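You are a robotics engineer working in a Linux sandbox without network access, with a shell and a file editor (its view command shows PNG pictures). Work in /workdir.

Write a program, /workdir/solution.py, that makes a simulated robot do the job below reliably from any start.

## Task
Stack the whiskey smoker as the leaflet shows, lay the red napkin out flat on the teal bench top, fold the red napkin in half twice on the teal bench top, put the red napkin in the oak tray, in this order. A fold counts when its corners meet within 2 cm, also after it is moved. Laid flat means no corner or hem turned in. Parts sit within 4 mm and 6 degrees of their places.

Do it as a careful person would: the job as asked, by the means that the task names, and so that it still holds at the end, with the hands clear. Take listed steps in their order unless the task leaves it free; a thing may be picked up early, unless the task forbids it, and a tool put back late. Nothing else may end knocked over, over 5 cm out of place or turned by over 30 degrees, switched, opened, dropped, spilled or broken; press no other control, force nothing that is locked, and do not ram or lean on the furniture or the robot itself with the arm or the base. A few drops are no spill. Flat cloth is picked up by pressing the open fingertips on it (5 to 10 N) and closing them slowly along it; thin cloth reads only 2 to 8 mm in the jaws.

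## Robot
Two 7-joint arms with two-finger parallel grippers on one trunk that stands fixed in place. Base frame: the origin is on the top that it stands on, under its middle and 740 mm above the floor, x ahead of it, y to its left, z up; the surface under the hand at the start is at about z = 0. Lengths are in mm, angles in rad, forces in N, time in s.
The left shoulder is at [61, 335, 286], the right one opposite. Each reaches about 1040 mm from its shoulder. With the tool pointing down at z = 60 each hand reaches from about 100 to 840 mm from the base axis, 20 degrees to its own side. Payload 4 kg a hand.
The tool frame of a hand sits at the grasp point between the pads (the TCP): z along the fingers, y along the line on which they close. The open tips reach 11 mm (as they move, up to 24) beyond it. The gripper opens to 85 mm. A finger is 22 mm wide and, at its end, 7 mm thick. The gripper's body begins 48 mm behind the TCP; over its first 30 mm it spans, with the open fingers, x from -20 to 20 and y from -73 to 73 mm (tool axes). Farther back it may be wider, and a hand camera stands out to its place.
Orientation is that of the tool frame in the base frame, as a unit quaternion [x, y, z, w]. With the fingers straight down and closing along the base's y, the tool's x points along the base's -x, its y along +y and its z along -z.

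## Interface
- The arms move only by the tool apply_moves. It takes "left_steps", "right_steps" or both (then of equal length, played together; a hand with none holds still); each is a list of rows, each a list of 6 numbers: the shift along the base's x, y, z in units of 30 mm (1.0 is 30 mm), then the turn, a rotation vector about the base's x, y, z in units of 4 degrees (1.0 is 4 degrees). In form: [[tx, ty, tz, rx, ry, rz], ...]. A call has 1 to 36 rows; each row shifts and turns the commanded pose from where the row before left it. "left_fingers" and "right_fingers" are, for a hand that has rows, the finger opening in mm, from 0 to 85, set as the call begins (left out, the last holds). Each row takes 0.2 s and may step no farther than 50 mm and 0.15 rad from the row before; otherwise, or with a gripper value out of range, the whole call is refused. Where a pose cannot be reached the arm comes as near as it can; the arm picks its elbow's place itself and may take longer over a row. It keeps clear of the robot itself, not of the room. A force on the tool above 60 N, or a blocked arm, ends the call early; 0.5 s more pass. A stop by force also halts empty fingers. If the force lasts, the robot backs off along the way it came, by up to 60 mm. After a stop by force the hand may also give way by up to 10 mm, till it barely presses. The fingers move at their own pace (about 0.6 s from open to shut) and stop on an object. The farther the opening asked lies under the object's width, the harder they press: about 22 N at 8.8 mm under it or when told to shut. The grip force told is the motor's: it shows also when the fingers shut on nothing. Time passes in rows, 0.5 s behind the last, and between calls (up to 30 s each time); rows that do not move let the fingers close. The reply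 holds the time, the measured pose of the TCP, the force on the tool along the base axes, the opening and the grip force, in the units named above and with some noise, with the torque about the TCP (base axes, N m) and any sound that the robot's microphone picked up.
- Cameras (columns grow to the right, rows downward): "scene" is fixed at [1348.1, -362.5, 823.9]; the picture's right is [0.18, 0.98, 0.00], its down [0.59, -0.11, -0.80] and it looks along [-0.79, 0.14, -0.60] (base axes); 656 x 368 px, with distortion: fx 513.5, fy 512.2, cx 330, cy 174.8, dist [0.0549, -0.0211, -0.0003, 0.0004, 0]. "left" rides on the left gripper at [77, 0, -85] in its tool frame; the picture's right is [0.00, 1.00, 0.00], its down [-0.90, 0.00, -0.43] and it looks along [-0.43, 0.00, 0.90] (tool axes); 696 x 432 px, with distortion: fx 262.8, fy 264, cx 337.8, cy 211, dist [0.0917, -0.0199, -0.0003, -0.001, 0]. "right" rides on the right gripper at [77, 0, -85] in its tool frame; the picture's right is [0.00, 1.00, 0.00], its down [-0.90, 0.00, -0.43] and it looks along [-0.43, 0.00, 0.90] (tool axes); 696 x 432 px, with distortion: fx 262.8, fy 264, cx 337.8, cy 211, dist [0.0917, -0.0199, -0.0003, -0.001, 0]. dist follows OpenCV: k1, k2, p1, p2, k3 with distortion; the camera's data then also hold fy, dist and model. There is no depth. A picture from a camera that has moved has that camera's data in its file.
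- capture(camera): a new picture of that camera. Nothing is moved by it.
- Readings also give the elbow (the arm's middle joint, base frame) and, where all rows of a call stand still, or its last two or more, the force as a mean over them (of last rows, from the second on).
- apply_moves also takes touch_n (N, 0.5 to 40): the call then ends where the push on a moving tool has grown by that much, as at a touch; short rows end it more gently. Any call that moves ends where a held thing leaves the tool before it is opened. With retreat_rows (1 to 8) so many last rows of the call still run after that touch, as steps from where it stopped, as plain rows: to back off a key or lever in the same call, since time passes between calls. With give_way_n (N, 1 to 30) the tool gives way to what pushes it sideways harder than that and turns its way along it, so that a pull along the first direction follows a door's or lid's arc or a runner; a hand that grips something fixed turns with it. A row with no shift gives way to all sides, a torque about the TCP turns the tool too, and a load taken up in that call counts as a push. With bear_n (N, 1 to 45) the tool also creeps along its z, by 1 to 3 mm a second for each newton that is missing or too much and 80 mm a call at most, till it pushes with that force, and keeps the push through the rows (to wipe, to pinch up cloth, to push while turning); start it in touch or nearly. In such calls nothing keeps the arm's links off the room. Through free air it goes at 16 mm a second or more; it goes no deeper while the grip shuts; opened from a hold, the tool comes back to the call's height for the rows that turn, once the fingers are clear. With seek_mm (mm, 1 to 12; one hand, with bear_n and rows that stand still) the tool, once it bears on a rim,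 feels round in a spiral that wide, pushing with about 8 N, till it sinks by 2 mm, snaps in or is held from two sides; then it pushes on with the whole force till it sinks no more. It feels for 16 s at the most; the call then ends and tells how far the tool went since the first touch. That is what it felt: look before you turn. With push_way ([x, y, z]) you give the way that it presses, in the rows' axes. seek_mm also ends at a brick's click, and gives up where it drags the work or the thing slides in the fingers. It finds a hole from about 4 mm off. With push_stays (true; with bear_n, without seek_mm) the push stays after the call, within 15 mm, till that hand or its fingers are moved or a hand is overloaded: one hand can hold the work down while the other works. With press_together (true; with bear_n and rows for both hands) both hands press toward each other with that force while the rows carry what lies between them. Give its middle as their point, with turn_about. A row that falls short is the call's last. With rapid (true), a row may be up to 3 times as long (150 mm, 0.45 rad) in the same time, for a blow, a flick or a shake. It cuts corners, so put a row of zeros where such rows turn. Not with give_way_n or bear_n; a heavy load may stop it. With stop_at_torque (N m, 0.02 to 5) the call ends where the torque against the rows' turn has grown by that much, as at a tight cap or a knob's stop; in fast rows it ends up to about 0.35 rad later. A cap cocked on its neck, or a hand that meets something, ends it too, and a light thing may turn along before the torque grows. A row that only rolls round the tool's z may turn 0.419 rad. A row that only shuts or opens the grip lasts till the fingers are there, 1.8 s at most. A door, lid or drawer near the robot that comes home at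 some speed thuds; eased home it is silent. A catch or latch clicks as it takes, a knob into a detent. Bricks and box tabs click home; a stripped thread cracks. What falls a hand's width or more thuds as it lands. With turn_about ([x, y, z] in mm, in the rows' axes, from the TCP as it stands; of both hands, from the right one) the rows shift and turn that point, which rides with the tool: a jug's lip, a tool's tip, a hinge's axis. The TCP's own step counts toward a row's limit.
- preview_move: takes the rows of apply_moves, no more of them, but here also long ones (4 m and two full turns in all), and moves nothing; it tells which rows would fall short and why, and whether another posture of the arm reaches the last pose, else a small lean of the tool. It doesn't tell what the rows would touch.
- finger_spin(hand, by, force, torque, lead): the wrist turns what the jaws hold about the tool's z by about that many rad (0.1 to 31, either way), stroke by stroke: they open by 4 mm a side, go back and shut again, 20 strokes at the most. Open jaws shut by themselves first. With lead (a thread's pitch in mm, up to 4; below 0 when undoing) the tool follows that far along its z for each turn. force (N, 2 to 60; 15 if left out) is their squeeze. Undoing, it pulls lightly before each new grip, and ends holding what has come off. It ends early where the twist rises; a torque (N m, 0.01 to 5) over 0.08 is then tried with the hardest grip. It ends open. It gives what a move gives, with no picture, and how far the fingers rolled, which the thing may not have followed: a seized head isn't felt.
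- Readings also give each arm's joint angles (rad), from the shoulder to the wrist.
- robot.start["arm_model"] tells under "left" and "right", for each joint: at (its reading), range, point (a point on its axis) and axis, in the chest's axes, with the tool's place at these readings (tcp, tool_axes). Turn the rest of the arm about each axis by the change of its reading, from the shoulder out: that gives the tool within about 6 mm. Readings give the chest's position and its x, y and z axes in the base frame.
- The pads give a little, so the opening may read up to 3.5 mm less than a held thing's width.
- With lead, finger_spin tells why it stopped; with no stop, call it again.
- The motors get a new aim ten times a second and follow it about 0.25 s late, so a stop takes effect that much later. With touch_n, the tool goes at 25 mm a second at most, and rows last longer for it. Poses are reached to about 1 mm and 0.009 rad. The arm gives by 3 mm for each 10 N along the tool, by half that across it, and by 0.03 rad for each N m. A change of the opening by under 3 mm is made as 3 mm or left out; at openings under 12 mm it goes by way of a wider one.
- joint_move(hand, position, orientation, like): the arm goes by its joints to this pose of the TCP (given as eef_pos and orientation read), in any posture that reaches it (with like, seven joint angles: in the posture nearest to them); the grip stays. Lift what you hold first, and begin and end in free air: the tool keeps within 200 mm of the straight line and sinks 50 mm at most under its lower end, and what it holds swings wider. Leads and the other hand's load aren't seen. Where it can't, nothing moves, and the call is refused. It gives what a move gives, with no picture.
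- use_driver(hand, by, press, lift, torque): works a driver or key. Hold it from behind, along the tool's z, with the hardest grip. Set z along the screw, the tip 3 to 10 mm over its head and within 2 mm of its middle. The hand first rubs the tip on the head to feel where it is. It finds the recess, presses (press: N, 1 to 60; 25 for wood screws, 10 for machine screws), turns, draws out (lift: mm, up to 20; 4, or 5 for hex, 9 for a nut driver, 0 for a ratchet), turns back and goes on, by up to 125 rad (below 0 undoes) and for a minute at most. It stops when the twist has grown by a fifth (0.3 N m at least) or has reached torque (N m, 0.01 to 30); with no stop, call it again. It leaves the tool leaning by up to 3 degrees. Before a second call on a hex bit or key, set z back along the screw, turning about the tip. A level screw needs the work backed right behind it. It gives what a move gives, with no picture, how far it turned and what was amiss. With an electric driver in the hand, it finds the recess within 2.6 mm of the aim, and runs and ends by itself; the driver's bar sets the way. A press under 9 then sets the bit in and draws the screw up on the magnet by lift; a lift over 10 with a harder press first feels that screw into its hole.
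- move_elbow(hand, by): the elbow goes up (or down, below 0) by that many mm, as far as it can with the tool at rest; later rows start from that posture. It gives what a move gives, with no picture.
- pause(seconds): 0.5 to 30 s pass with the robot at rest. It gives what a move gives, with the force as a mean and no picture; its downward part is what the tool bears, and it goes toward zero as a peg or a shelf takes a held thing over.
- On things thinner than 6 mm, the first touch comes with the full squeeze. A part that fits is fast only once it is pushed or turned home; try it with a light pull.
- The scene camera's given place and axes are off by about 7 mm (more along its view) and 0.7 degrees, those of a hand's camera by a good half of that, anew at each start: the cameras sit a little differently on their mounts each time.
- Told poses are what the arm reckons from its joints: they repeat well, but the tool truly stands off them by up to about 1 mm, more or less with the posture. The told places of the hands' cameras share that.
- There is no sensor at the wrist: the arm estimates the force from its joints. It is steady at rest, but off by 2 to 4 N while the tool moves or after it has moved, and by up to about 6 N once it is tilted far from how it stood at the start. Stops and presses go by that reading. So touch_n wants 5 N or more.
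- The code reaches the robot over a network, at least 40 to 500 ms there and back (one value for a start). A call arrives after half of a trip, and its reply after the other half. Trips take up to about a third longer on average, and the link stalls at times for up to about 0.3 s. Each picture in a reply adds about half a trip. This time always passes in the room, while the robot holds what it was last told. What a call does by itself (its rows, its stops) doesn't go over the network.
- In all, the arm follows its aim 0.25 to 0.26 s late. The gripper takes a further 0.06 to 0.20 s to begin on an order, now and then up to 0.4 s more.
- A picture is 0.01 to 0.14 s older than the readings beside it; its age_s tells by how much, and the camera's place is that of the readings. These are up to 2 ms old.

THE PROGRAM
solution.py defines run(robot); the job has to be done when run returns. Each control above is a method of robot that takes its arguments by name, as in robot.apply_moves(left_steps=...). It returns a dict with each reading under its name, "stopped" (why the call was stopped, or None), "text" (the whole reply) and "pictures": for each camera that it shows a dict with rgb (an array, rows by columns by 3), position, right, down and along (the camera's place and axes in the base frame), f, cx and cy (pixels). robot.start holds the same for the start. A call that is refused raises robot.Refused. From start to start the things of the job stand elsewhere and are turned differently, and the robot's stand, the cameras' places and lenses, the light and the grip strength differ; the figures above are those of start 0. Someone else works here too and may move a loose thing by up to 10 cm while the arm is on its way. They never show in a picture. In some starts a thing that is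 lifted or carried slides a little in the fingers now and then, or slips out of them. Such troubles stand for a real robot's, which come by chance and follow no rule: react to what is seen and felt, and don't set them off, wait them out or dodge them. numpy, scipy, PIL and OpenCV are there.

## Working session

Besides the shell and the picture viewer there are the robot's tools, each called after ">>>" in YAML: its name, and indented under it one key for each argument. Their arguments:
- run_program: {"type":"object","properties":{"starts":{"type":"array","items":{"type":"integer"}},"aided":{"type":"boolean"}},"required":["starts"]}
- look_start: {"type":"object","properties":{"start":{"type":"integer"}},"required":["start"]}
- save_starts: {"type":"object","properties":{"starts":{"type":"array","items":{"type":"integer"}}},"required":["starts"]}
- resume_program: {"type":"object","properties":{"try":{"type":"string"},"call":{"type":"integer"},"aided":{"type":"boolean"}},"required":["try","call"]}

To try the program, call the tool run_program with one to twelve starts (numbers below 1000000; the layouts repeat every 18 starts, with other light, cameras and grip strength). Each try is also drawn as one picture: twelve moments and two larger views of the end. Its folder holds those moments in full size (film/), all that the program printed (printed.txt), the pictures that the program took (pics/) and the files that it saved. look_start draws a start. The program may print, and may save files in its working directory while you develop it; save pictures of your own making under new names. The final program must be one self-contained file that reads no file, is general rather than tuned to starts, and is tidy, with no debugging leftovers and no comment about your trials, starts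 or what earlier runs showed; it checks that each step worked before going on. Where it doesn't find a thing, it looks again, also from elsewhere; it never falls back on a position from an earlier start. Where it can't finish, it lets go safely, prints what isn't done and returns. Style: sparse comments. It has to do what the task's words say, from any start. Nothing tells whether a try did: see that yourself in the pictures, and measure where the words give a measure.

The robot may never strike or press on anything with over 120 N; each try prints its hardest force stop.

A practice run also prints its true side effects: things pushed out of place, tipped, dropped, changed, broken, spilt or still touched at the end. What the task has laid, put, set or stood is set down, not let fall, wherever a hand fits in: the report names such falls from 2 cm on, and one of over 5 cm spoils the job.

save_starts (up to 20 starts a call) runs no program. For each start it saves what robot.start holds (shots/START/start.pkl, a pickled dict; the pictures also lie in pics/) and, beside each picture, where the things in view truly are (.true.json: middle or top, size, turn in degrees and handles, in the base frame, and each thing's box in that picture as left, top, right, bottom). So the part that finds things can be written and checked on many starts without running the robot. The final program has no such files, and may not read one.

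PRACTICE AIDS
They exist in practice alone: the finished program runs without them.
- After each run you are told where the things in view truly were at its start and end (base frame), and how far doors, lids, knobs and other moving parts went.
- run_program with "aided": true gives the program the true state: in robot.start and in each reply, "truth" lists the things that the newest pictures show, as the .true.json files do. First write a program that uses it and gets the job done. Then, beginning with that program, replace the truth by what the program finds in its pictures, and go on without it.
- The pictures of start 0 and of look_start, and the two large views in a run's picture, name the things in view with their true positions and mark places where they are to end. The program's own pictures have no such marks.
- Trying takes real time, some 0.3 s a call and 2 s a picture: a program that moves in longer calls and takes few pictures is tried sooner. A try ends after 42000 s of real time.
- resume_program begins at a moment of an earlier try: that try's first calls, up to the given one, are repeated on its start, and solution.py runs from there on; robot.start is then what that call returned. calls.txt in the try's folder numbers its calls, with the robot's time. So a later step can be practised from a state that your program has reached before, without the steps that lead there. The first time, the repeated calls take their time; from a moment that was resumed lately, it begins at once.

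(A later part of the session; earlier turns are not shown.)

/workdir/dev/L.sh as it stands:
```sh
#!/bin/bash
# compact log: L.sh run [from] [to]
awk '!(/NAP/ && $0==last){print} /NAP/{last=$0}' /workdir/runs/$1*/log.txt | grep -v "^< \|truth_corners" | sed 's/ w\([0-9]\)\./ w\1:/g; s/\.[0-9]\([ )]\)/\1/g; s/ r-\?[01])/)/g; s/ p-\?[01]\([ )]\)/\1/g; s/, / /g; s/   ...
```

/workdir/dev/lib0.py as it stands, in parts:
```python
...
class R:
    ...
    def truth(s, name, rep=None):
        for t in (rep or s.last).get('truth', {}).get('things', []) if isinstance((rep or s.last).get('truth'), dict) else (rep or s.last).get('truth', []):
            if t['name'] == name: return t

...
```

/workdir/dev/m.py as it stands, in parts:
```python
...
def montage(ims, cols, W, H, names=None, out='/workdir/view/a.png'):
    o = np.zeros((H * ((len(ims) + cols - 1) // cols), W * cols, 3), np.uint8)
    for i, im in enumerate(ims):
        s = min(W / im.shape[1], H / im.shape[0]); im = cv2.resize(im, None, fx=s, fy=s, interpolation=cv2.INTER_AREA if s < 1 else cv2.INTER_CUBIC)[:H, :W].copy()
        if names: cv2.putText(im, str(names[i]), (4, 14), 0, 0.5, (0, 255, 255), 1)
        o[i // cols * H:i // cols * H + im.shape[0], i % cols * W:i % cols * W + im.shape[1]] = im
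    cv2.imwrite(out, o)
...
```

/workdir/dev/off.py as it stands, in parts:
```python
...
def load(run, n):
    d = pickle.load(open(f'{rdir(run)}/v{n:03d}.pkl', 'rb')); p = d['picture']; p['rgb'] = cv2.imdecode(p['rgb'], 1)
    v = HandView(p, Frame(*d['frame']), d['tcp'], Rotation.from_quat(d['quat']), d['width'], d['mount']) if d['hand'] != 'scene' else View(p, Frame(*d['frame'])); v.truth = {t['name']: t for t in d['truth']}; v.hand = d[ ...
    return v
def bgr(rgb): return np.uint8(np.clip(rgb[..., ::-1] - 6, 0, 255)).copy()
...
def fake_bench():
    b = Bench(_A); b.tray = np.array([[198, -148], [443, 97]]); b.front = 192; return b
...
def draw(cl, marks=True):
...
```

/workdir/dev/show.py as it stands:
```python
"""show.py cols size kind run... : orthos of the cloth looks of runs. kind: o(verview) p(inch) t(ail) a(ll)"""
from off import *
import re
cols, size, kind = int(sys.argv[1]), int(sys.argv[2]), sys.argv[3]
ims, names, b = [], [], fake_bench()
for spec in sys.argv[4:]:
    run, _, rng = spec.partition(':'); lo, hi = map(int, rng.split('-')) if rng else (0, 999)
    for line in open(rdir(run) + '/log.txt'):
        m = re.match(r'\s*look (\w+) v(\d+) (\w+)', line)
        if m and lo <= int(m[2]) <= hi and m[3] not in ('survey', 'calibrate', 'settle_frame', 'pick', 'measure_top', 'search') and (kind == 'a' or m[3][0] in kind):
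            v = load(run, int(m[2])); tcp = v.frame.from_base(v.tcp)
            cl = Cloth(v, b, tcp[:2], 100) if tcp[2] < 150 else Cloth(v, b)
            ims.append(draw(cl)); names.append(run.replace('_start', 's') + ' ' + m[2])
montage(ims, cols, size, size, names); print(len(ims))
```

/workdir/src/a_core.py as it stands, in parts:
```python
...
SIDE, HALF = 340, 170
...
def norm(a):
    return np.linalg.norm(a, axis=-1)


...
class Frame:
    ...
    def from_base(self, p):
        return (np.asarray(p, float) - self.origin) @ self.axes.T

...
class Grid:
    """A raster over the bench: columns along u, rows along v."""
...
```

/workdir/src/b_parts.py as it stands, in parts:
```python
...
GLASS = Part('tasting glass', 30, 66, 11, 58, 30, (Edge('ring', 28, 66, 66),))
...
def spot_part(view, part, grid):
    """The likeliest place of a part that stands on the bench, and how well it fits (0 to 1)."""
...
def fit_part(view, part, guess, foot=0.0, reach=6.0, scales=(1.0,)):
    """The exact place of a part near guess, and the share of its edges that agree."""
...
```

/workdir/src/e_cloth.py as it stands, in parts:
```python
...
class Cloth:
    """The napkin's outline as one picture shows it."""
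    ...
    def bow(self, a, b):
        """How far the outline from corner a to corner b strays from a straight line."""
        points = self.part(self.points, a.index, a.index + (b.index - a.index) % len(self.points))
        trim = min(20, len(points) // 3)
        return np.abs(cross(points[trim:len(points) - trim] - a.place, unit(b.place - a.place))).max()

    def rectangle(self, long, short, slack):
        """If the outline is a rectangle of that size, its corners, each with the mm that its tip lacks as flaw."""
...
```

```bash
cd /workdir; dev/L.sh 036_start100; echo; dev/L.sh 036_start104 | tail -40; echo; dev/L.sh 036_start107 | tail -30
```

```text
 #1 t1 l(3 376 379 h0) w85 g0 Fz-3 r(-499 465 379 h0) w85 g0 Fz0  
 #2 t4 l(80 300 399 h45) w85 g0 Fz-1  
 #3 t6 r(-289 589 399 h45) w85 g0 Fz-1  
 #4 t7 r(-290 590 400 h45) w85 g0 Fz-1  
 r1 #6 t10 r(-299 520 380 h45 p12) w85 g0 Fz-1  
 r2 #8 t14 r(-399 600 379 h45 p5) w85 g0 Fz-0  
 r3 #10 t18 r(-202 619 359 h45) w85 g0 Fz-1  
 r4 #12 t22 r(-298 450 379 h45 p12) w85 g0 Fz-0  
 r5 #14 t24 l(80 300 399 h45) w85 g0 Fz-1  
 #15 t25 r(-298 450 380 h45 p12) w85 g0 Fz-0  

 #4 t8 r(-290 589 400 h45) w85 g0 Fz2  
 r1 #6 t11 r(-299 519 381 h45 p12) w85 g0 Fz2  
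 r2 #8 t14 r(-209 576 228 h84) w85 g0 Fz0  
 r3 #10 t16 r(-210 576 130 h84) w85 g0 Fz1  
 r4 #12 t19 r(-210 576 130 h184) w85 g0 Fz1  
 r5 #14 t22 r(-210 575 130 h274) w85 g0 Fz1  
 r6mount [1.5 -0.9 -7.6 -0.6 0.2 -0.1] err 0.18
 #16 t29 r(-393 548 340 h173) w85 g0 Fz2  
 #17 t30 l(-98 472 220 h64) w85 g0 Fz1  
 l7 #19 t33 l(-126 501 280 h134 p20) w85 g0 Fz1  
 l8 #21 t35 l(-142 513 130 h134 p15) w85 g0 Fz1  
 l9 #23 t37 l(-97 472 199 h193) w85 g0 Fz0  
 l10mount [-0.7 2.3 2.6 0.4 -0.2 -0.6] err 0.15
 #25 t45 l(110 269 400 h45 p5) w85 g0 Fz1  
 l11> add tasting glass
> measure_top 0.0
 #27 t48 r(-216 2 92 h148) w85 g0 Fz-0  
 r12> pick tasting glass
 #29 t50 r(-363 -30 131 h135) w79 g0 Fz0  
 r13 #31 t51 r(-364 -30 97 h134) w79 g0 Fz1  
 #32 t54 r(-364 -31 48 h135) w79 g0 Fz0 {'touch_n': 9} 
 #33 t55 r(-364 -31 50 h135) w79 g0 Fz1  
 #34 t56 r(-364 -31 50 h135) w58 g31 Fz1  
 #35 t58 r(-215 2 100 h149) w58 g31 Fz-1  
> set_down [-215.8 3.1 61.4 148.7 0.0 0.0] 7
 #36 t59 r(-215 2 74 h148) w58 g30 Fz-0  
 #37 t61 r(-216 3 61 h148) w58 g30 Fz0 {'touch_n': 7} in row 5 (right hand): the force on the tool changed by as muc
> make_room
 #38 t64 r(-333 4 64 h149) w57 g30 Fz6  
 #39 t65 r(-333 4 64 h149) w57 g30 Fz5  
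 #40 t67 r(-333 4 64 h149) w79 g0 Fz1  
> measure_top 0
 #41 t68 r(-336 0 149 h139) w79 g0 Fz1  
 #42 t69 r(-333 3 152 h139) w79 g0 Fz1  
 r14> search slate coaster
 #44 t71 r(-306 -26 300 h139 p8) w85 g0 Fz1  
 r15 #46 t75 r(-305 -26 379 h49 p8) w85 g0 Fz2  
 r16 #48 t81 r(-306 -26 380 h229 p8) w85 g0 Fz1  
 r17 #50 t82 l(224 13 400 h-0 p5) w85 g0 Fz1  
 #51 t82 r(-306 -26 380 h229 p8) w85 g0 Fz1  

 l9 #23 t38 l(-33 507 200 h201) w85 g0 Fz-1  
 l10mount [-2.2 -3.1 0.8 -0.3 0.1 0.1] err 0.27
 #25 t46 l(111 268 399 h45 p5) w85 g0 Fz0  
 l11> add tasting glass
> measure_top 10.0
 #27 t49 r(-196 92 92 h155 p10) w85 g0 Fz-0  
 r12> pick tasting glass
 #29 t51 r(-350 101 130 h144 p10) w80 g0 Fz-0  
 r13 #31 t52 r(-346 101 98 h144 p10) w80 g0 Fz-0  
 #32 t54 r(-347 101 50 h144 p10) w80 g0 Fz1 {'touch_n': 9} 
 #33 t55 r(-347 101 52 h144 p10) w80 g0 Fz0  
 #34 t57 r(-348 101 52 h144 p10) w58 g23 Fz-0  
 #35 t59 r(-196 92 101 h155 p10) w58 g23 Fz-2  
> set_down [-196.9 93.1 63.1 155.3 10.1 0.0] 7
 #36 t60 r(-197 94 76 h155 p10) w58 g23 Fz-2  
 #37 t61 r(-197 92 62 h155 p10) w58 g22 Fz1 {'touch_n': 7} in row 5 (right hand): the force on the tool changed by as muc
> make_room
 #38 t65 r(-333 98 67 h155 p10) w57 g23 Fz3  
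 #39 t66 r(-333 98 67 h155 p10) w57 g23 Fz2  
 #40 t67 r(-333 98 67 h155 p10) w80 g0 Fz-3  
> measure_top 0
 #41 t69 r(-335 95 147 h145) w80 g0 Fz0  
 #42 t70 r(-334 98 151 h145) w80 g0 Fz-1  
 r14 #44 t72 r(-331 101 152 h195) w80 g0 Fz-1  
 r15> search slate coaster
 #46 t75 r(-266 7 300 h145 p8) w84 g0 Fz-2  
 r16 #48 t78 r(-266 7 379 h55 p8) w85 g0 Fz-1  
 r17 #50 t84 r(-266 8 379 h235 p8) w85 g0 Fz-1  
 r18 #52 t85 l(223 11 400 h-0 p5) w85 g0 Fz0  
 #53 t86 r(-266 8 379 h235 p8) w85 g0 Fz-1  
```

```bash
cd /workdir/dev; cat m.py; cat > t9.py <<'E'
from off import *
ims=[];names=[]
for r in ('036_start100','036_start103'):
    for n in (1,2,3):
        v=load(r,n); ims.append(bgr(v.rgb)); names.append(r[-3:]+' %d'%n)
        grid = Grid((-750, 150), (250, 950), 2.0)
        place, score = spot_part(v, GLASS, grid)
        t = v.truth.get('tasting glass')
        tp = v.frame.from_base(t['middle'])[:2] if t else None
        print(r, n, place, round(score,2), fit_part(v, GLASS, place, reach=10, scales=(0.96,1,1.04)), tp, spot_part(v, GLASS, Grid(tp-60,tp+60,2.0)) if t else '')
montage(ims,3,600,372,names)
E
python3 t9.py
```

```text
"""montage: m.py cols scale run/name[:crop] ..."""
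import sys, pickle, numpy as np, cv2, glob, os
def load(spec):
    run, n = spec.split('/')
    d = (glob.glob(f'/workdir/runs/{run}') or glob.glob(f'/workdir/runs/{run}_*'))[0] if run != 'view' else '/workdir/view'
    for ext in ('.png', '.jpg'):
        if os.path.exists(f'{d}/{n}{ext}'): return cv2.imread(f'{d}/{n}{ext}')
    if os.path.exists(f'{d}/{n}.pkl'):
        p = pickle.load(open(f'{d}/{n}.pkl', 'rb'))
        if 'picture' in p: return cv2.imdecode(p['picture']['rgb'], 1)[:, :, ::-1].copy()
        return (list(p['pictures'].values())[0] if 'pictures' in p else p)['rgb'][:, :, ::-1].copy()
    return cv2.imread(sorted(glob.glob(f'{d}/pics/{n}*.png') + glob.glob(f'{d}/{n}*.png') + glob.glob(f'{d}/{n}*.jpg'))[0])
def montage(ims, cols, W, H, names=None, out='/workdir/view/a.png'):
    o = np.zeros((H * ((len(ims) + cols - 1) // cols), W * cols, 3), np.uint8)
    for i, im in enumerate(ims):
        s = min(W / im.shape[1], H / im.shape[0]); im = cv2.resize(im, None, fx=s, fy=s, interpolation=cv2.INTER_AREA if s < 1 else cv2.INTER_CUBIC)[:H, :W].copy()
        if names: cv2.putText(im, str(names[i]), (4, 14), 0, 0.5, (0, 255, 255), 1)
        o[i // cols * H:i // cols * H + im.shape[0], i % cols * W:i % cols * W + im.shape[1]] = im
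    cv2.imwrite(out, o)
if __name__ == '__main__':
    cols = int(sys.argv[1]); W, H = map(int, sys.argv[2].split('x')); ims = []
    for n in sys.argv[3:]:
        crop = None
        if ':' in n: n, crop = n.split(':'); crop = list(map(int, crop.split(',')))
        im = load(n); ims.append(im[crop[1]:crop[3], crop[0]:crop[2]] if crop else im)
    montage(ims, cols, W, H, [n.split(':')[0].replace('_start', 's') for n in sys.argv[3:]])Traceback (most recent call last):
  File "/workdir/dev/t9.py", line 9, in <module>
    tp = v.frame.from_base(t['middle'])[:2] if t else None
                           ~^^^^^^^^^^
KeyError: 'middle'
```

```bash
cd /workdir/dev; cat > t9.py <<'E'
from off import *
ims=[];names=[]
def tpos(v,name):
    t = v.truth.get(name)
    return None if t is None else v.frame.from_base(t.get('middle') or t.get('centre') or t.get('center') or t['position'])[:2]
for r in ('036_start100','036_start103'):
    for n in (1,2,3):
        v=load(r,n); ims.append(bgr(v.rgb)); names.append(r[-3:]+' %d'%n)
        if n==1: print(v.truth['tasting glass'])
        grid = Grid((-750, 150), (250, 950), 2.0)
        place, score = spot_part(v, GLASS, grid)
        print(r, n, place, round(score,2), fit_part(v, GLASS, place, reach=10, scales=(0.96,1,1.04)))
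for r,n in (('036_start104',14),('036_start104',15),('036_start107',14)):
    v=load(r,n); ims.append(bgr(v.rgb)); names.append(r[-3:]+' %d'%n)
montage(ims,3,600,372,names)
E
python3 t9.py
```

```text
{'name': 'tasting glass', 'centre': [786.0, -241.0, 33.0], 'size': [59.0, 59.0, 66.0], 'yaw': 147.0, 'tilt': 0, 'foot_top_z': [0.0, 66.0]}
036_start100 1 [-172.  376.] 0.14 (array([-165.16235903,  387.14673009]), np.float64(0.20833333333333334))
036_start100 2 [-252.  506.] 0.15 (array([-252.25,  508.  ]), 0.0)
036_start100 3 [-318.  572.] 0.15 (array([-318.,  570.]), 0.0)
{'name': 'tasting glass', 'centre': [738.0, -324.0, 33.0], 'size': [59.0, 59.0, 66.0], 'yaw': 132.0, 'tilt': 0, 'foot_top_z': [0.0, 66.0]}
036_start103 1 [-168.  370.] 0.16 (array([-160.05627248,  381.33112422]), np.float64(0.25))
036_start103 2 [-202.  182.] 0.25 (array([-193.28044335,  186.65901407]), np.float64(0.16666666666666666))
036_start103 3 [-170.  246.] 0.18 (array([-166.76275869,  244.89809082]), np.float64(0.18055555555555555))
```

View /workdir/view/a.png

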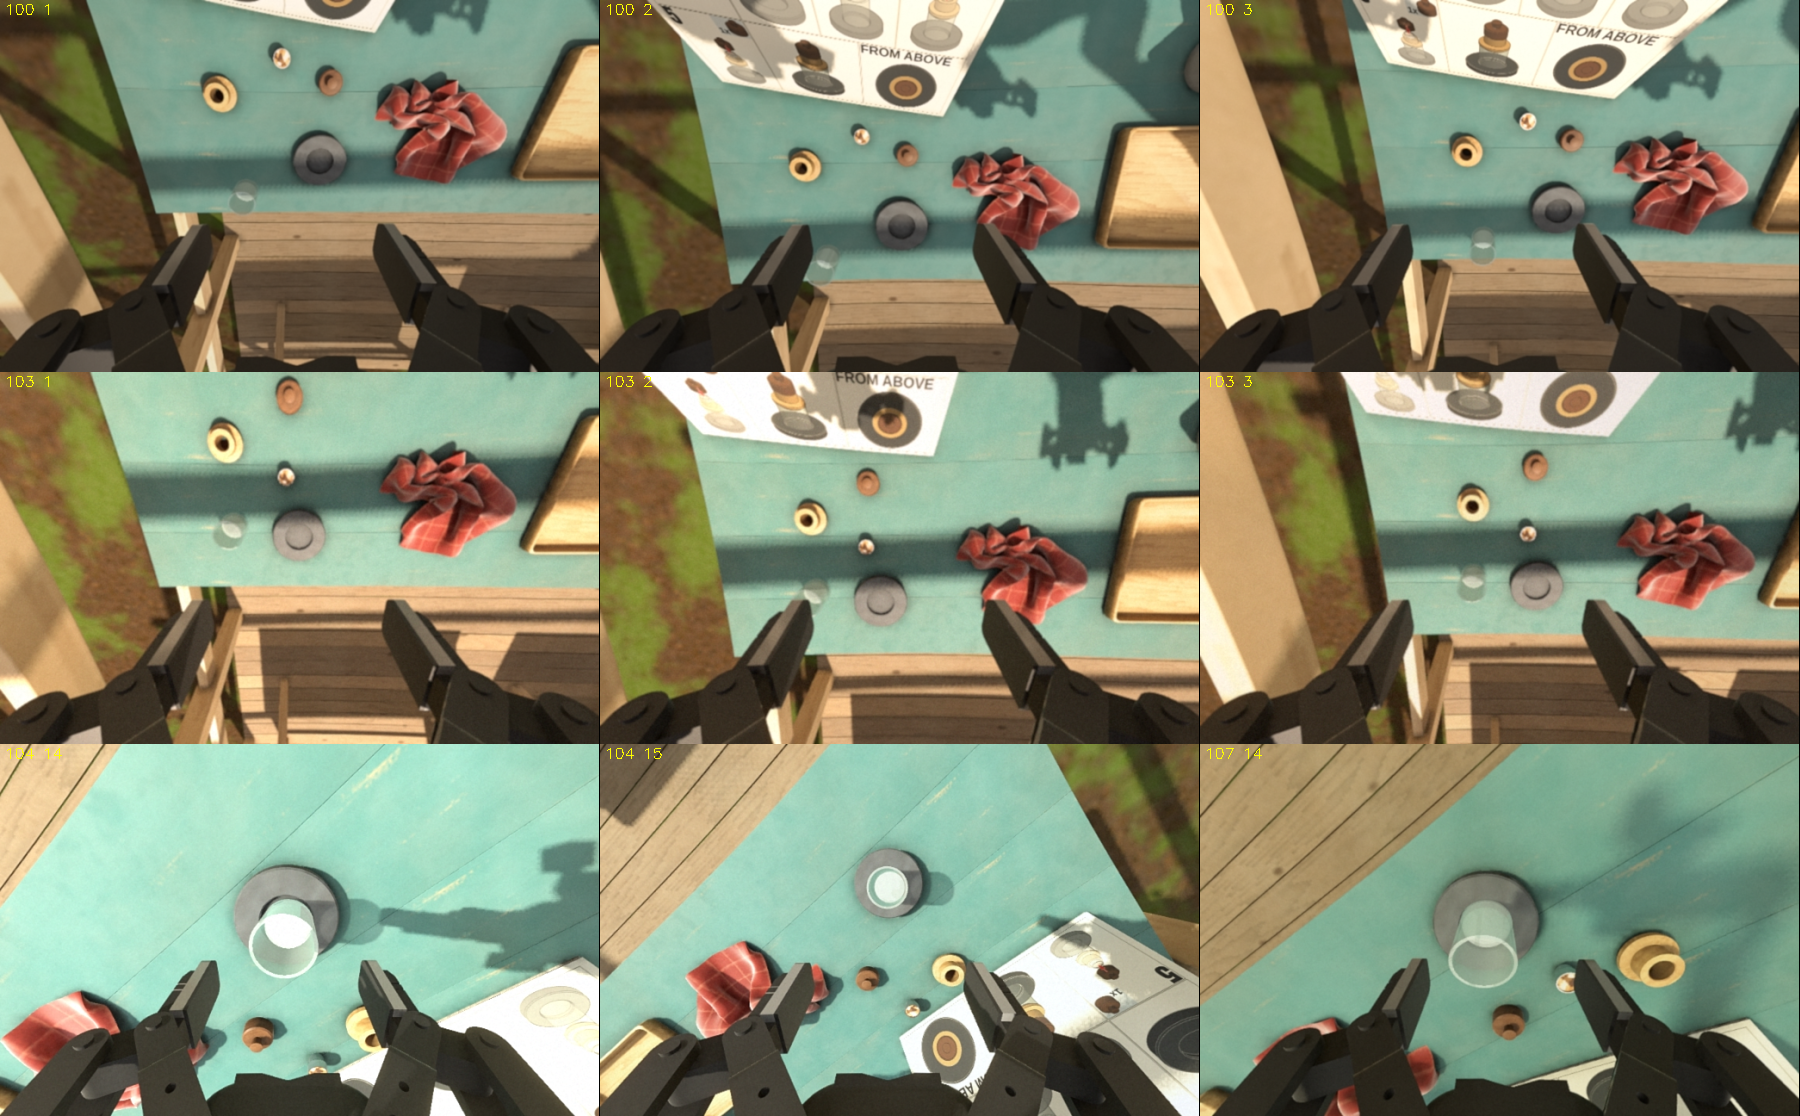

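```bash
cd /workdir; for s in 101 102 105 106; do echo == $s; grep -n "STACKED\|^> take_by\|^> fold\|^> stow\|^< hanging\|^box\|^> smooth\|^> lay_flat\|^< fold\|^< spread" runs/036_start$s/log.txt | cut -c1-150 | sed 's/^[0-9]*://' | tr '\n' ';' | sed 's/box (340, 340, 12) None;//g; s/> take_by_//g; s/< hanging_length/L/g'; echo; done; cd dev; python3 show.py 8 240 o 036_start101 036_start102 036_start105 036_start106
```

```text
== 101
STACKED call 91;> lay_flat;box [340, 340, 12] None;tail 0;L 260.0;box [340, 340, 12] None;tail 1;L 260.0;< spread True;box [340, 340, 12] None;hem;< spread True;box [340, 340, 12] None;hem;< spread True;box [340, 340, 12] None;hem;< spread True;box [340, 340, 12] None;tail 5;L 260.0;< spread True;box [340, 340, 12] None;tail 6;box [340, 340, 12] None;tail 7;L 500.0;< spread True;box [340, 340, 12] None;hem;< spread True;box [340, 340, 12] None;hem;< spread True;box [340, 340, 12] None;hem;< spread True;box [340, 340, 12] [([158.0, -180.0], 6), ([185.0, 153.0], 12), ([-148.0, 177.0], 5), ([-171.0, -159.0], 6)];hem;< spread True;box [340, 340, 12] None;hem;< spread True;box [340, 340, 12] None;tail 13;L 260.0;< spread True;box [340, 340, 12] None;hem;< spread True;
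== 102
STACKED call 93;> lay_flat;box [340, 340, 12] None;tail 0;L 409.5;< spread True;box [340, 340, 12] None;hem;< spread True;box [340, 340, 12] None;hem;< spread True;box [340, 340, 12] None;hem;< spread True;box [340, 340, 12] None;tail 4;L 396.0;< spread True;box [340, 340, 12] None;hem;< spread True;box [340, 340, 12] None;hem;< spread True;box [340, 340, 12] None;hem;
== 105
STACKED call 84;> lay_flat;box [340, 340, 12] None;tail 0;L 481.5;< spread True;box [340, 340, 12] None;hem;< spread True;box [340, 340, 12] None;tail 2;L 500.0;< spread True;box [340, 340, 12] None;hem;< spread True;box [340, 340, 12] [([163.0, -160.0], 10), ([175.0, 174.0], 5), ([-159.0, 178.0], 3), ([-167.0, -151.0], 7)];hem;< spread True;box [340, 340, 12] None;hem;< spread True;box [340, 340, 12] None;hem;< spread True;box [340, 340, 12] None;hem;< spread False;box [340, 340, 12] None;hem;< spread True;box [340, 340, 12] None;hem;< spread True;box [340, 340, 12] None;tail 10;L 396.2;< spread True;box [340, 340, 12] None;hem;< spread True;box [340, 340, 12] None;hem;
== 106
STACKED call 85;> lay_flat;box [340, 340, 12] None;tail 0;L 305.3;< spread True;box [340, 340, 12] None;hem;< spread True;box [340, 340, 12] None;tail 2;L 260.0;< spread True;box [340, 340, 12] None;hem;< spread True;box [340, 340, 12] None;hem;
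44
```

View /workdir/view/a.png

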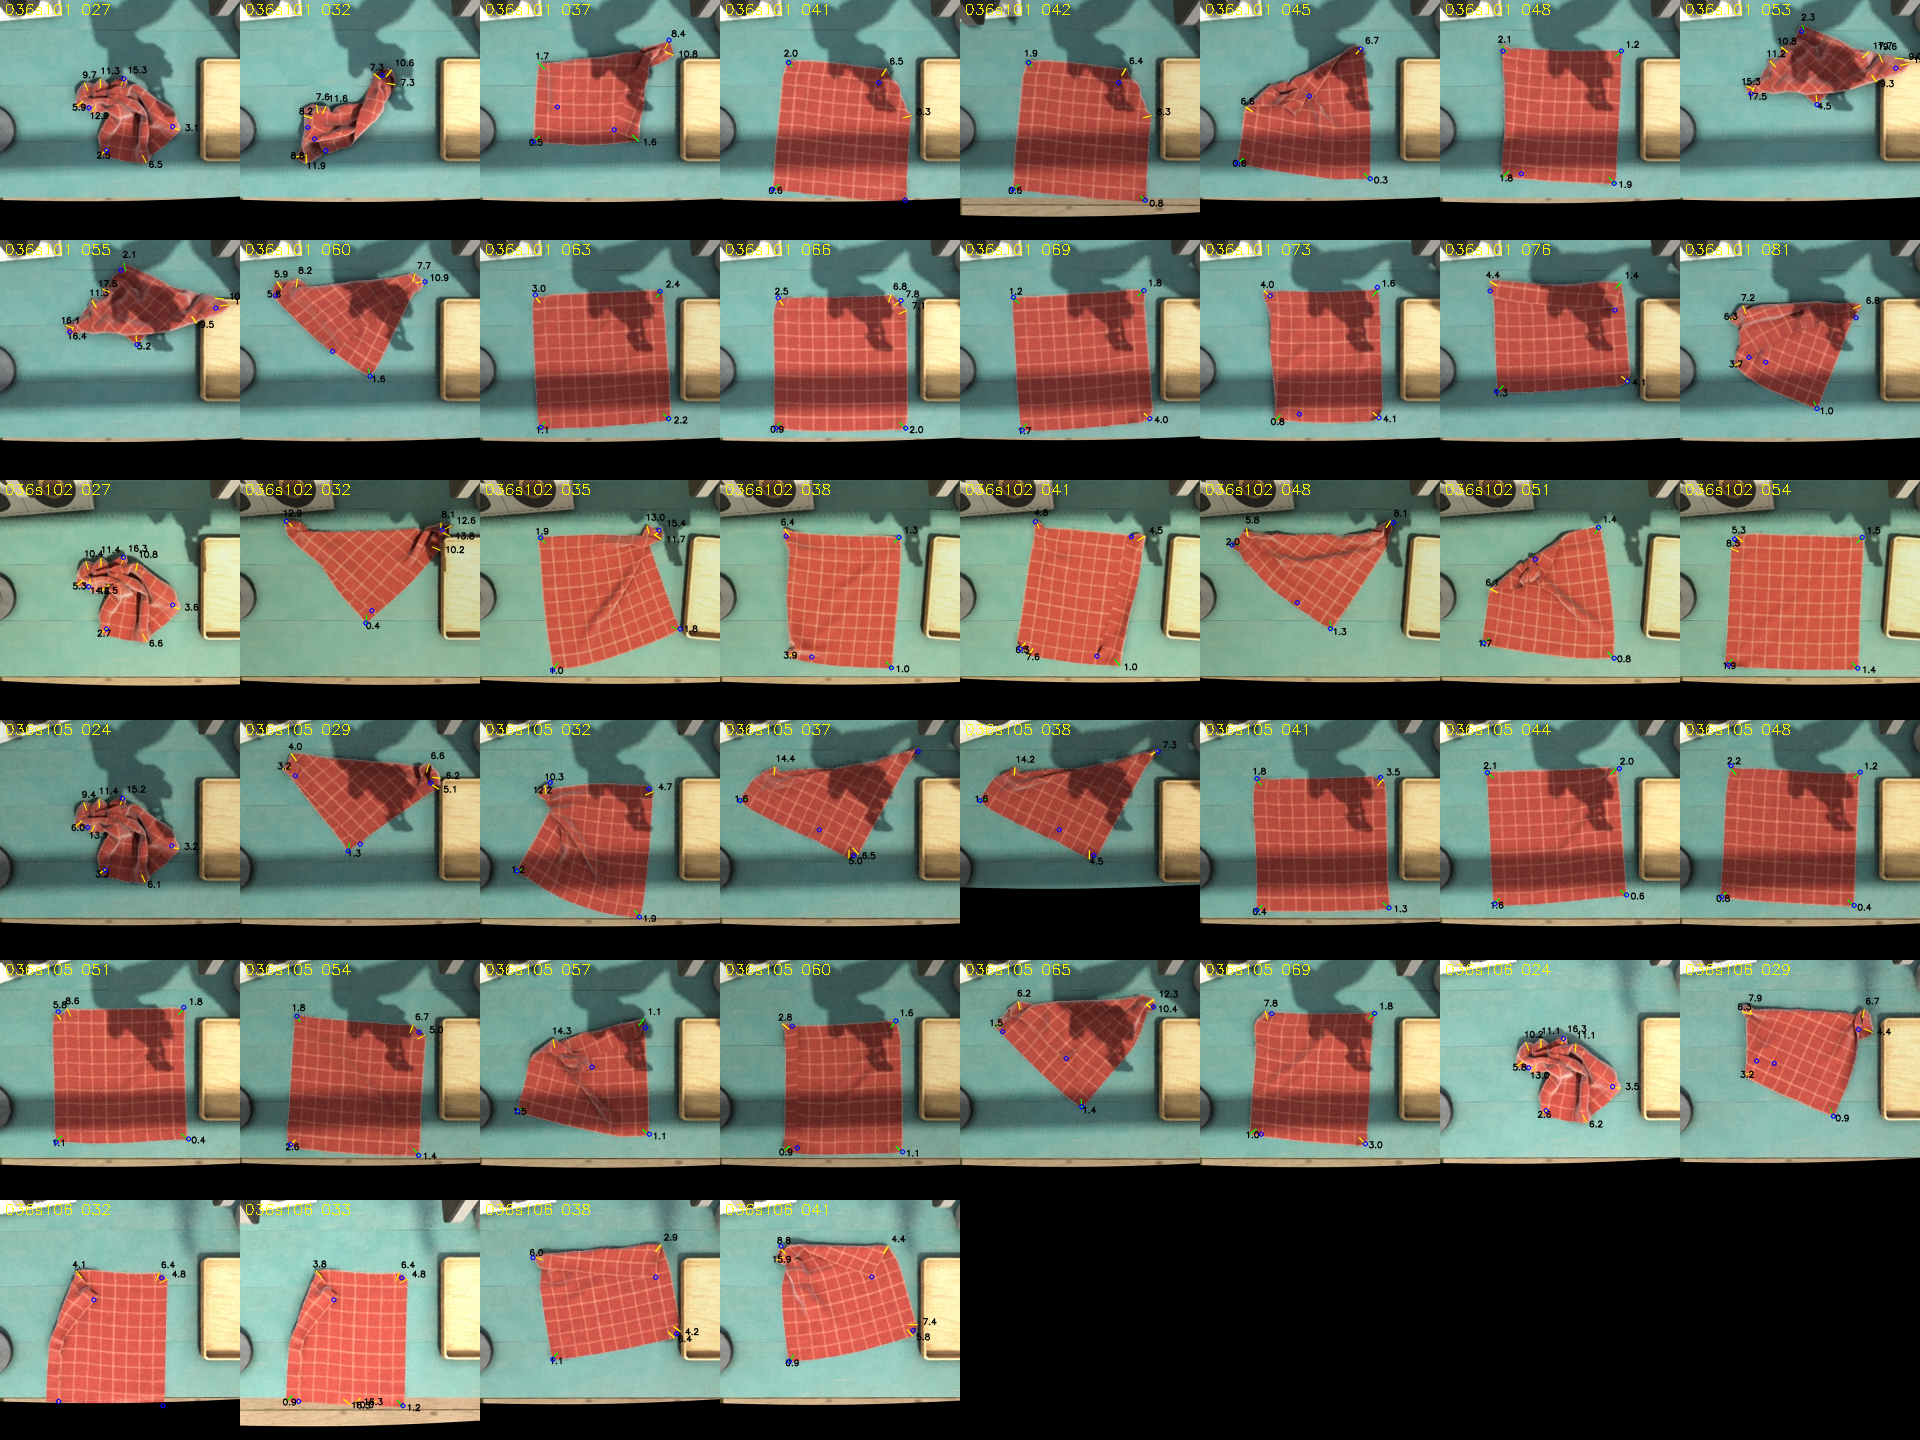

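```bash
cd /workdir; for s in 102 105 106; do echo == $s; dev/L.sh 036_start$s | grep -v "NAP" | tail -22; done; python3 - <<'E'
import glob, json
for f in sorted(glob.glob('/workdir/shots/*/pics/*scene*.true.json'))[:20]:
    d=json.load(open(f)); d=d if isinstance(d,list) else d.get('things',d)
    print(f.split('/')[3], [ (t['own_corners'][0],t['own_corners'][2]) for t in d if t['name']=='red napkin'], [t['centre'] for t in d if t['name']=='oak tray'])
E
```

```text
== 102
 #279 t475 l(139 164 26 h137) w45 g0 Fz1  
 #280 t476 l(139 163 22 h137) w45 g0 Fz6 B 
 #281 t477 l(123 148 25 h137) w3:7 g1 Fz3  
 #282 t478 l(123 148 25 h137) w1:5 g30 Fz1  
> pinch right 224.38
 r56  cloth v056 area 0.11 whole 0 (155 -159 f1)
 #284 t480 r(149 -153 26 h228) w45 g0 Fz2  
 #285 t481 r(149 -152 23 h228) w45 g0 Fz2 B 
 #286 t483 r(134 -136 26 h228) w4:4 g0 Fz-0  
 #287 t484 r(134 -136 27 h228) w1:5 g31 Fz-1  
> spread 283.64
 #288 t485 l(123 147 99 h137) w1:5 g30 Fz-0 r(134 -136 100 h228) w1:5 g31 Fz0  
 #289 t489 l(133 60 391 h90 p2) w1:5 g31 Fz-2 r(-126 62 391 h92 p-2) w1:5 g31 Fz0  
 #290 t490 l(133 62 391 h90 p2) w1:5 g31 Fz-1 r(-132 61 390 h91) w1:5 g31 Fz0  
 #291 t491 l(127 64 389 h90 p2) w1:5 g31 Fz0 r(-138 61 389 h90) w1:5 g30 Fz-0  
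 #292 t492 l(124 64 391 h90 p3) w1:5 g31 Fz0 r(-130 62 390 h91 p-2) w1:5 g31 Fz1  in row 1 (left hand): the arm was blocked; the commanded pose 
 #293 t497 l(118 65 309 h90 p5) w1:5 g31 Fz1 {'touch_n': 8} in row 10 (left hand): the force on the tool changed by as muc
 #294 t498 l(118 64 309 h90 p5) w26 g0 Fz1  
 #295 t499 l(118 64 309 h90 p5) w26 g0 Fz1  
 #296 t514 r(-127 64 41 h92 p-2) w1:5 g31 Fz4 {'touch_n': 8} in row 36 (right hand): the force on the tool changed by as mu
 #297 t516 r(-126 62 40 h92 p-2) w26 g0 Fz2  
 #298 t518 r(-126 62 220 h92 p-2) w26 g0 Fz2  
== 105
 r71  cloth v071 area 0.11 whole 0 (136 -168 f1)
 #377 t635 r(130 -163 25 h222) w44 g0 Fz-1  
 #378 t636 r(129 -162 22 h222) w45 g1 Fz4 B 
 #379 t638 r(113 -148 25 h222) w3:5 g0 Fz1  
 #380 t640 r(113 -148 25 h222) w0:0 g22 Fz-3  
 #381 t641 r(130 -163 94 h222) w0:0 g23 Fz-1  
 #382 t642 r(131 -163 94 h222) w45 g0 Fz-0  
 r72  cloth v072 area 0.10 whole 0 (112 -166 f16) (130 -145 f7)
 #384 t644 r(120 -136 26 h222) w45 g0 Fz0  
 #385 t645 r(120 -136 22 h222) w45 g0 Fz4 B 
 #386 t646 r(104 -122 25 h221) w3:5 g0 Fz3  
 #387 t647 r(104 -121 25 h222) w1:8 g28 Fz0  
> spread 282.67
 #388 t648 l(96 134 98 h128) w1:8 g29 Fz-1 r(104 -122 100 h222) w1:8 g28 Fz-1  
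 #389 t652 l(110 62 394 h90 p6) w1:8 g28 Fz-2 r(-122 63 390 h91 p-2) w2:1 g27 Fz-3  
 #390 t653 l(89 62 393 h90 p9) w1:8 g28 Fz-1 r(-135 60 389 h90) w2:1 g28 Fz0  in row 1 (left hand): the arm was blocked; the commanded pose 
 #391 t657 l(85 63 331 h90 p11) w1:8 g28 Fz-0 {'touch_n': 8} in row 8 (left hand): the force on the tool changed by as much
 #392 t659 l(85 63 331 h91 p10) w26 g0 Fz-1  
 #393 t659 l(85 63 330 h91 p10) w26 g0 Fz-1  
 #394 t675 r(-131 63 44 h91) w1:8 g28 Fz2 {'touch_n': 8} in row 36 (right hand): the force on the tool changed by as mu
 #395 t676 r(-131 62 42 h91) w26 g0 Fz-1  
 #396 t678 r(-131 61 221 h91) w26 g0 Fz-2  
== 106
 #185 t335 l(166 -165 33 h45) w0:0 g20 Fz-1 r(-165 -166 33 h135) w0:0 g21 Fz-2  
 #186 t336 l(165 -164 110 h45) w0:0 g20 Fz0 r(-166 -166 110 h135) w0:0 g20 Fz-2  
> lay_down
> overview
 #187 t339 l(265 69 300 h90) w84 g0 Fz-0 r(0 -59 430 h180 p10) w84 g0 Fz-0  
 r41  cloth v041 area 0.72 whole 1 (120 -183 f4) (193 12 f7) (181 39 f5) (-128 103 f0) (-158 -150 f15) (-149 -181 f8)
box [340 340 12] None
> take_by_hem
 #189 t345 l(175 33 93 h131) w44 g0 Fz1 r(-123 97 95 h51) w44 g0 Fz-0  
> pinch left 130.62
 l42  cloth v042 area 0.13 whole 0 (193 16 f17) (182 38 f5)
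 #191 t347 l(176 32 33 h133) w50 g2 Fz10  
 #192 t349 l(177 32 23 h134) w50 g1 Fz10  
 #193 t350 l(177 32 23 h134) w50 g1 Fz8 B 
 #194 t351 l(163 17 25 h134) w32 g10 Fz6  
 #195 t353 l(163 17 25 h134) w32 g9 Fz1  
 #196 t354 l(176 32 95 h134) w32 g10 Fz0  
 #197 t355 l(176 32 95 h134) w45 g0 Fz0  
 l43  cloth v043 area 0.11 whole 0 (165 36 f9)
 #199 t358 l(166 23 39 h119) w45 g0 Fz2  in row 3 (left hand): the force on the tool passed its limit a
 #200 t360 l(165 23 220 h119) w45 g0 Fz-0  
 #201 t362 r(-124 97 220 h51) w44 g0 Fz-1  
0 [([453.0, -134.0, 1.0], [337.0, 47.0, 1.0])] []
1 [([453.0, -134.0, 1.0], [337.0, 47.0, 1.0])] [[173.0, 152.0, 13.0]]
10 [([453.0, -134.0, 1.0], [337.0, 47.0, 1.0])] []
11 [([453.0, -134.0, 1.0], [337.0, 47.0, 1.0])] []
12 [([453.0, -134.0, 1.0], [337.0, 47.0, 1.0])] []
13 [([453.0, -134.0, 1.0], [337.0, 47.0, 1.0])] [[173.0, 152.0, 13.0]]
14 [([453.0, -134.0, 1.0], [337.0, 47.0, 1.0])] []
15 [([453.0, -134.0, 1.0], [337.0, 47.0, 1.0])] []
16 [([453.0, -134.0, 1.0], [337.0, 47.0, 1.0])] [[173.0, 152.0, 13.0]]
17 [([453.0, -134.0, 1.0], [337.0, 47.0, 1.0])] [[173.0, 152.0, 13.0]]
2 [([453.0, -134.0, 1.0], [337.0, 47.0, 1.0])] []
3 [([453.0, -134.0, 1.0], [337.0, 47.0, 1.0])] []
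4 [([453.0, -134.0, 1.0], [337.0, 47.0, 1.0])] []
5 [([453.0, -134.0, 1.0], [337.0, 47.0, 1.0])] [[173.0, 152.0, 13.0]]
6 [([453.0, -134.0, 1.0], [337.0, 47.0, 1.0])] [[173.0, 152.0, 13.0]]
7 [([453.0, -134.0, 1.0], [337.0, 47.0, 1.0])] []
8 [([453.0, -134.0, 1.0], [337.0, 47.0, 1.0])] []
9 [([453.0, -134.0, 1.0], [337.0, 47.0, 1.0])] []
```

```bash
cd /workdir; ls runs/036_start102/film; tail -12 runs/036_start102/calls.txt | cut -c1-200; cd dev; python3 m.py 2 900x506 036_start102/film/$(ls ../runs/036_start102/film | sed -n 11p | sed 's/\..*//') 036_start102/film/$(ls ../runs/036_start102/film | sed -n 12p| sed 's/\..*//') 036_start105/film/$(ls ../runs/036_start105/film | sed -n 11p| sed 's/\..*//') 2>&1 | tail -1
```

```text
00_0s.png
01_31s.png
02_62s.png
03_85s.png
04_109s.png
05_136s.png
06_184s.png
07_228s.png
08_288s.png
09_339s.png
10_422s.png
11_518s.png
287 483.6 s apply_moves
288 484.8 s apply_moves
289 489.1 s apply_moves
290 490.0 s apply_moves
291 490.8 s apply_moves
292 492.2 s apply_moves
293 496.7 s apply_moves
294 498.4 s apply_moves
295 499.3 s apply_moves
296 514.5 s apply_moves
297 515.9 s apply_moves
298 517.9 s apply_moves
ValueError: too many values to unpack (expected 2)
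```

View /workdir/runs/036_start102/film.png

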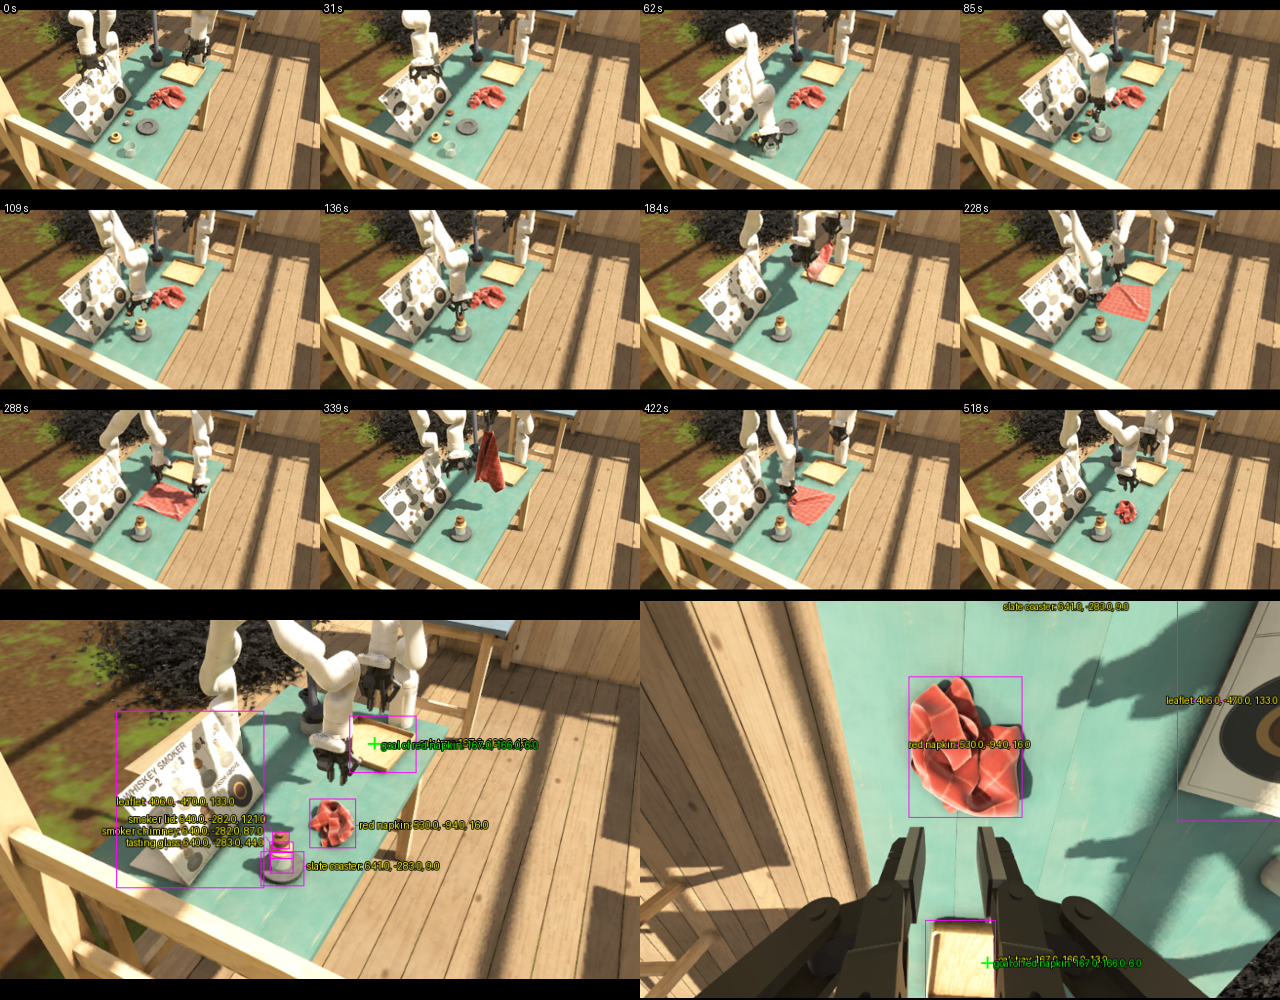

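```bash
cd /workdir/dev; cat > t10.py <<'E'
from off import *
b=fake_bench()
for r,ns in (('036_start101',(48,63,66,69,73,76)),('036_start102',(38,54)),('036_start105',(41,44,48,51,54,60,69))):
    for n in ns:
        v=load(r,n); c=Cloth(v,b); t=v.truth['red napkin']; k=v.frame.from_base(t['own_corners'])
        rect=c.rectangle(SIDE,SIDE,60)
        if rect:
            sides=list(zip(rect,rect[1:]+rect[:1]))
            print(r[-3:],n,'open',t['lies_open'],'area %.2f'%(c.area/SIDE**2),'true sides',np.int32(norm(k[:,:2]-np.roll(k[:,:2],1,0))),'z',np.int32(k[:,2]),'seen',[int(norm(a.place-b_.place)) for a,b_ in sides],'bow',[int(c.bow(a,b_)) for a,b_ in sides],'flaw',[int(x.flaw) for x in rect], 'true-miss', [int(cdist([x.place],k[:,:2]).min()) for x in rect])
print(t)
E
python3 t10.py; cd ..; dev/L.sh 036_start105 | grep -v NAP | awk '/r41 /{f=1} f' | head -42
```

```text
101 48 open 0.85 area 0.83 true sides [309 232 330 296] z [1 1 3 1] seen [336, 288, 325, 299] bow [2, 1, 10, 5] flaw [3, 6, 7, 0] true-miss [3, 4, 53, 10]
101 63 open 0.98 area 0.96 true sides [318 311 331 319] z [13  1 11  8] seen [328, 331, 330, 327] bow [3, 4, 2, 3] flaw [6, 6, 3, 5] true-miss [9, 7, 7, 9]
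101 66 open 0.99 area 0.96 true sides [319 323 325 307] z [ 1 13  1 10] seen [336, 331, 327, 326] bow [4, 5, 3, 4] flaw [18, 6, 0, 7] true-miss [18, 4, 5, 9]
101 69 open 0.99 area 0.97 true sides [319 326 332 319] z [6 1 2 9] seen [333, 334, 336, 329] bow [1, 4, 2, 4] flaw [5, 11, 4, 6] true-miss [6, 12, 4, 4]
102 54 open 0.98 area 0.96 true sides [327 318 315 323] z [ 3  8 13  1] seen [331, 334, 331, 326] bow [2, 3, 4, 2] flaw [5, 4, 5, 10] true-miss [4, 3, 9, 12]
105 41 open 0.99 area 0.96 true sides [330 326 309 329] z [6 6 5 2] seen [334, 334, 329, 329] bow [2, 3, 2, 4] flaw [9, 5, 2, 6] true-miss [11, 5, 2, 9]
105 44 open 0.98 area 0.95 true sides [316 330 327 329] z [5 1 2 2] seen [323, 332, 334, 325] bow [2, 4, 2, 2] flaw [5, 2, 4, 4] true-miss [8, 1, 5, 2]
105 48 open 0.98 area 0.95 true sides [333 331 328 323] z [ 2 10  1  6] seen [332, 334, 323, 324] bow [0, 3, 3, 3] flaw [1, 2, 1, 3] true-miss [4, 2, 4, 8]
105 51 open 0.97 area 0.95 true sides [329 314 326 330] z [3 9 3 1] seen [328, 329, 328, 327] bow [2, 7, 2, 6] flaw [3, 0, 1, 10] true-miss [0, 3, 3, 14]
105 54 open 0.97 area 0.94 true sides [307 320 321 307] z [ 1 11 11 23] seen [325, 335, 331, 330] bow [4, 5, 1, 4] flaw [20, 5, 8, 3] true-miss [25, 3, 13, 6]
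105 60 open 0.85 area 0.83 true sides [327 259 303 263] z [ 7 13 13  1] seen [332, 298, 318, 288] bow [3, 4, 5, 5] flaw [8, 4, 3, 3] true-miss [7, 3, 37, 21]
105 69 open 0.84 area 0.81 true sides [302 260 326 257] z [1 1 9 1] seen [331, 291, 306, 295] bow [2, 3, 6, 3] flaw [0, 6, 2, 16] true-miss [4, 5, 29, 43]
{'name': 'red napkin', 'centre': [433.0, -86.0, 2.0], 'corners': [[391.0, -271.0, 6.0], [639.0, -84.0, 1.0], [451.0, 138.0, 1.0], [204.0, -76.0, 9.0]], 'top_z': 20.0, 'own_corners': [[618.0, -62.0, 1.0], [451.0, 138.0, 1.0], [204.0, -76.0, 9.0], [387.0, -257.0, 1.0]], 'lies_open': 0.84}
 r41  cloth v041 area 0.96 whole 1 (157 -152 f3) (173 171 f1) (-159 177 f0) (-161 -153 f1)
box [340 340 12] [([163.0 -160.0] 10) ([175.0 174.0] 5) ([-159.0 178.0] 3) ([-167.0 -151.0] 7)]
> take_by_hem
 #185 t306 l(167 165 95 h139) w45 g0 Fz0 r(151 -145 94 h51) w45 g0 Fz-1  
> pinch left 139.55
 l42  cloth v042 area 0.11 whole 0 (176 169 f1)
 #187 t307 l(170 165 25 h139) w45 g0 Fz-0  
 #188 t308 l(169 164 22 h139) w45 g1 Fz6 B 
 #189 t310 l(152 149 25 h139) w3:1 g0 Fz3  
 #190 t311 l(152 149 25 h139) w1:8 g28 Fz0  
> pinch right 51.31
 r43  cloth v043 area 0.12 whole 0 (129 -159 f8) (158 -148 f6)
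 #192 t312 r(153 -142 25 h60) w45 g0 Fz-1  
 #193 t313 r(153 -141 22 h60) w45 g1 Fz6 B 
 #194 t314 r(143 -122 25 h60) w3:8 g2 Fz3  
 #195 t316 r(143 -121 25 h61) w1:8 g28 Fz2  
> spread 277.69
 #196 t316 l(153 149 99 h139) w1:8 g28 Fz-1 r(143 -122 99 h61) w1:8 g28 Fz-2  
 #197 t320 l(138 59 390 h90) w1:8 g27 Fz0 r(-139 60 389 h89) w1:8 g28 Fz-3  
 #198 t321 l(155 60 390 h90) w1:8 g28 Fz-0 r(-154 60 389 h90) w1:8 g28 Fz-2 {'touch_n': 6} in row 6 (left hand): the force on the tool changed by as much
 #199 t327 l(150 -151 33 h45) w1:8 g28 Fz1 r(-150 -152 34 h135) w1:8 g28 Fz-1  
 #200 t328 l(151 -150 33 h45) w31 g0 Fz1 r(-151 -151 34 h135) w31 g0 Fz-1  
 #201 t329 l(150 -151 62 h45) w31 g0 Fz-2 r(-150 -152 61 h135) w31 g0 Fz-2  
 #202 t332 l(164 -164 32 h45) w0:0 g23 Fz-1 r(-163 -165 33 h135) w0:0 g22 Fz-3  
 #203 t333 l(163 -164 110 h45) w0:0 g23 Fz-1 r(-164 -165 110 h135) w0:0 g22 Fz-3  
> lay_down
> overview
 #204 t336 l(265 69 299 h90) w85 g0 Fz-1 r(0 -59 430 h180 p10) w85 g0 Fz-2  
 r44  cloth v044 area 0.95 whole 1 (141 -179 f2) (166 139 f0) (-166 161 f1) (-181 -169 f2)
box [340 340 12] None
> take_by_hem
 #206 t342 l(159 134 95 h139) w45 g0 Fz1 r(-160 154 94 h46) w45 g0 Fz-1  
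> pinch left 139.28
 l45  cloth v045 area 0.11 whole 0 (169 138 f0)
 #208 t344 l(164 133 26 h139) w45 g0 Fz0  
 #209 t344 l(163 133 22 h139) w45 g0 Fz6 B 
 #210 t346 l(147 119 25 h139) w3:1 g1 Fz2  
 #211 t347 l(146 118 25 h139) w1:8 g28 Fz-0  
> pinch right 405.95
 r46  cloth v046 area 0.11 whole 0 (-164 161 f1)
 #213 t349 r(-158 156 26 h46) w45 g0 Fz-1  
 #214 t350 r(-159 156 22 h46) w45 g1 Fz6 B 
```

```bash
cd /workdir/dev; cat > t11.py <<'E'
from off import *
ims=[];names=[]
b=fake_bench()
for r,ns in (('036_start101',(48,63,66,69,73)),('036_start102',(38,41,54)),('036_start105',(41,44,48,51,54,60,69))):
    for n in ns:
        v=load(r,n); ims.append(draw(Cloth(v,b,(0,0),210),False)); names.append(r[-3:]+' %d'%n)
montage(ims,5,390,390,names)
E
python3 t11.py
```

```text
(no output)
```

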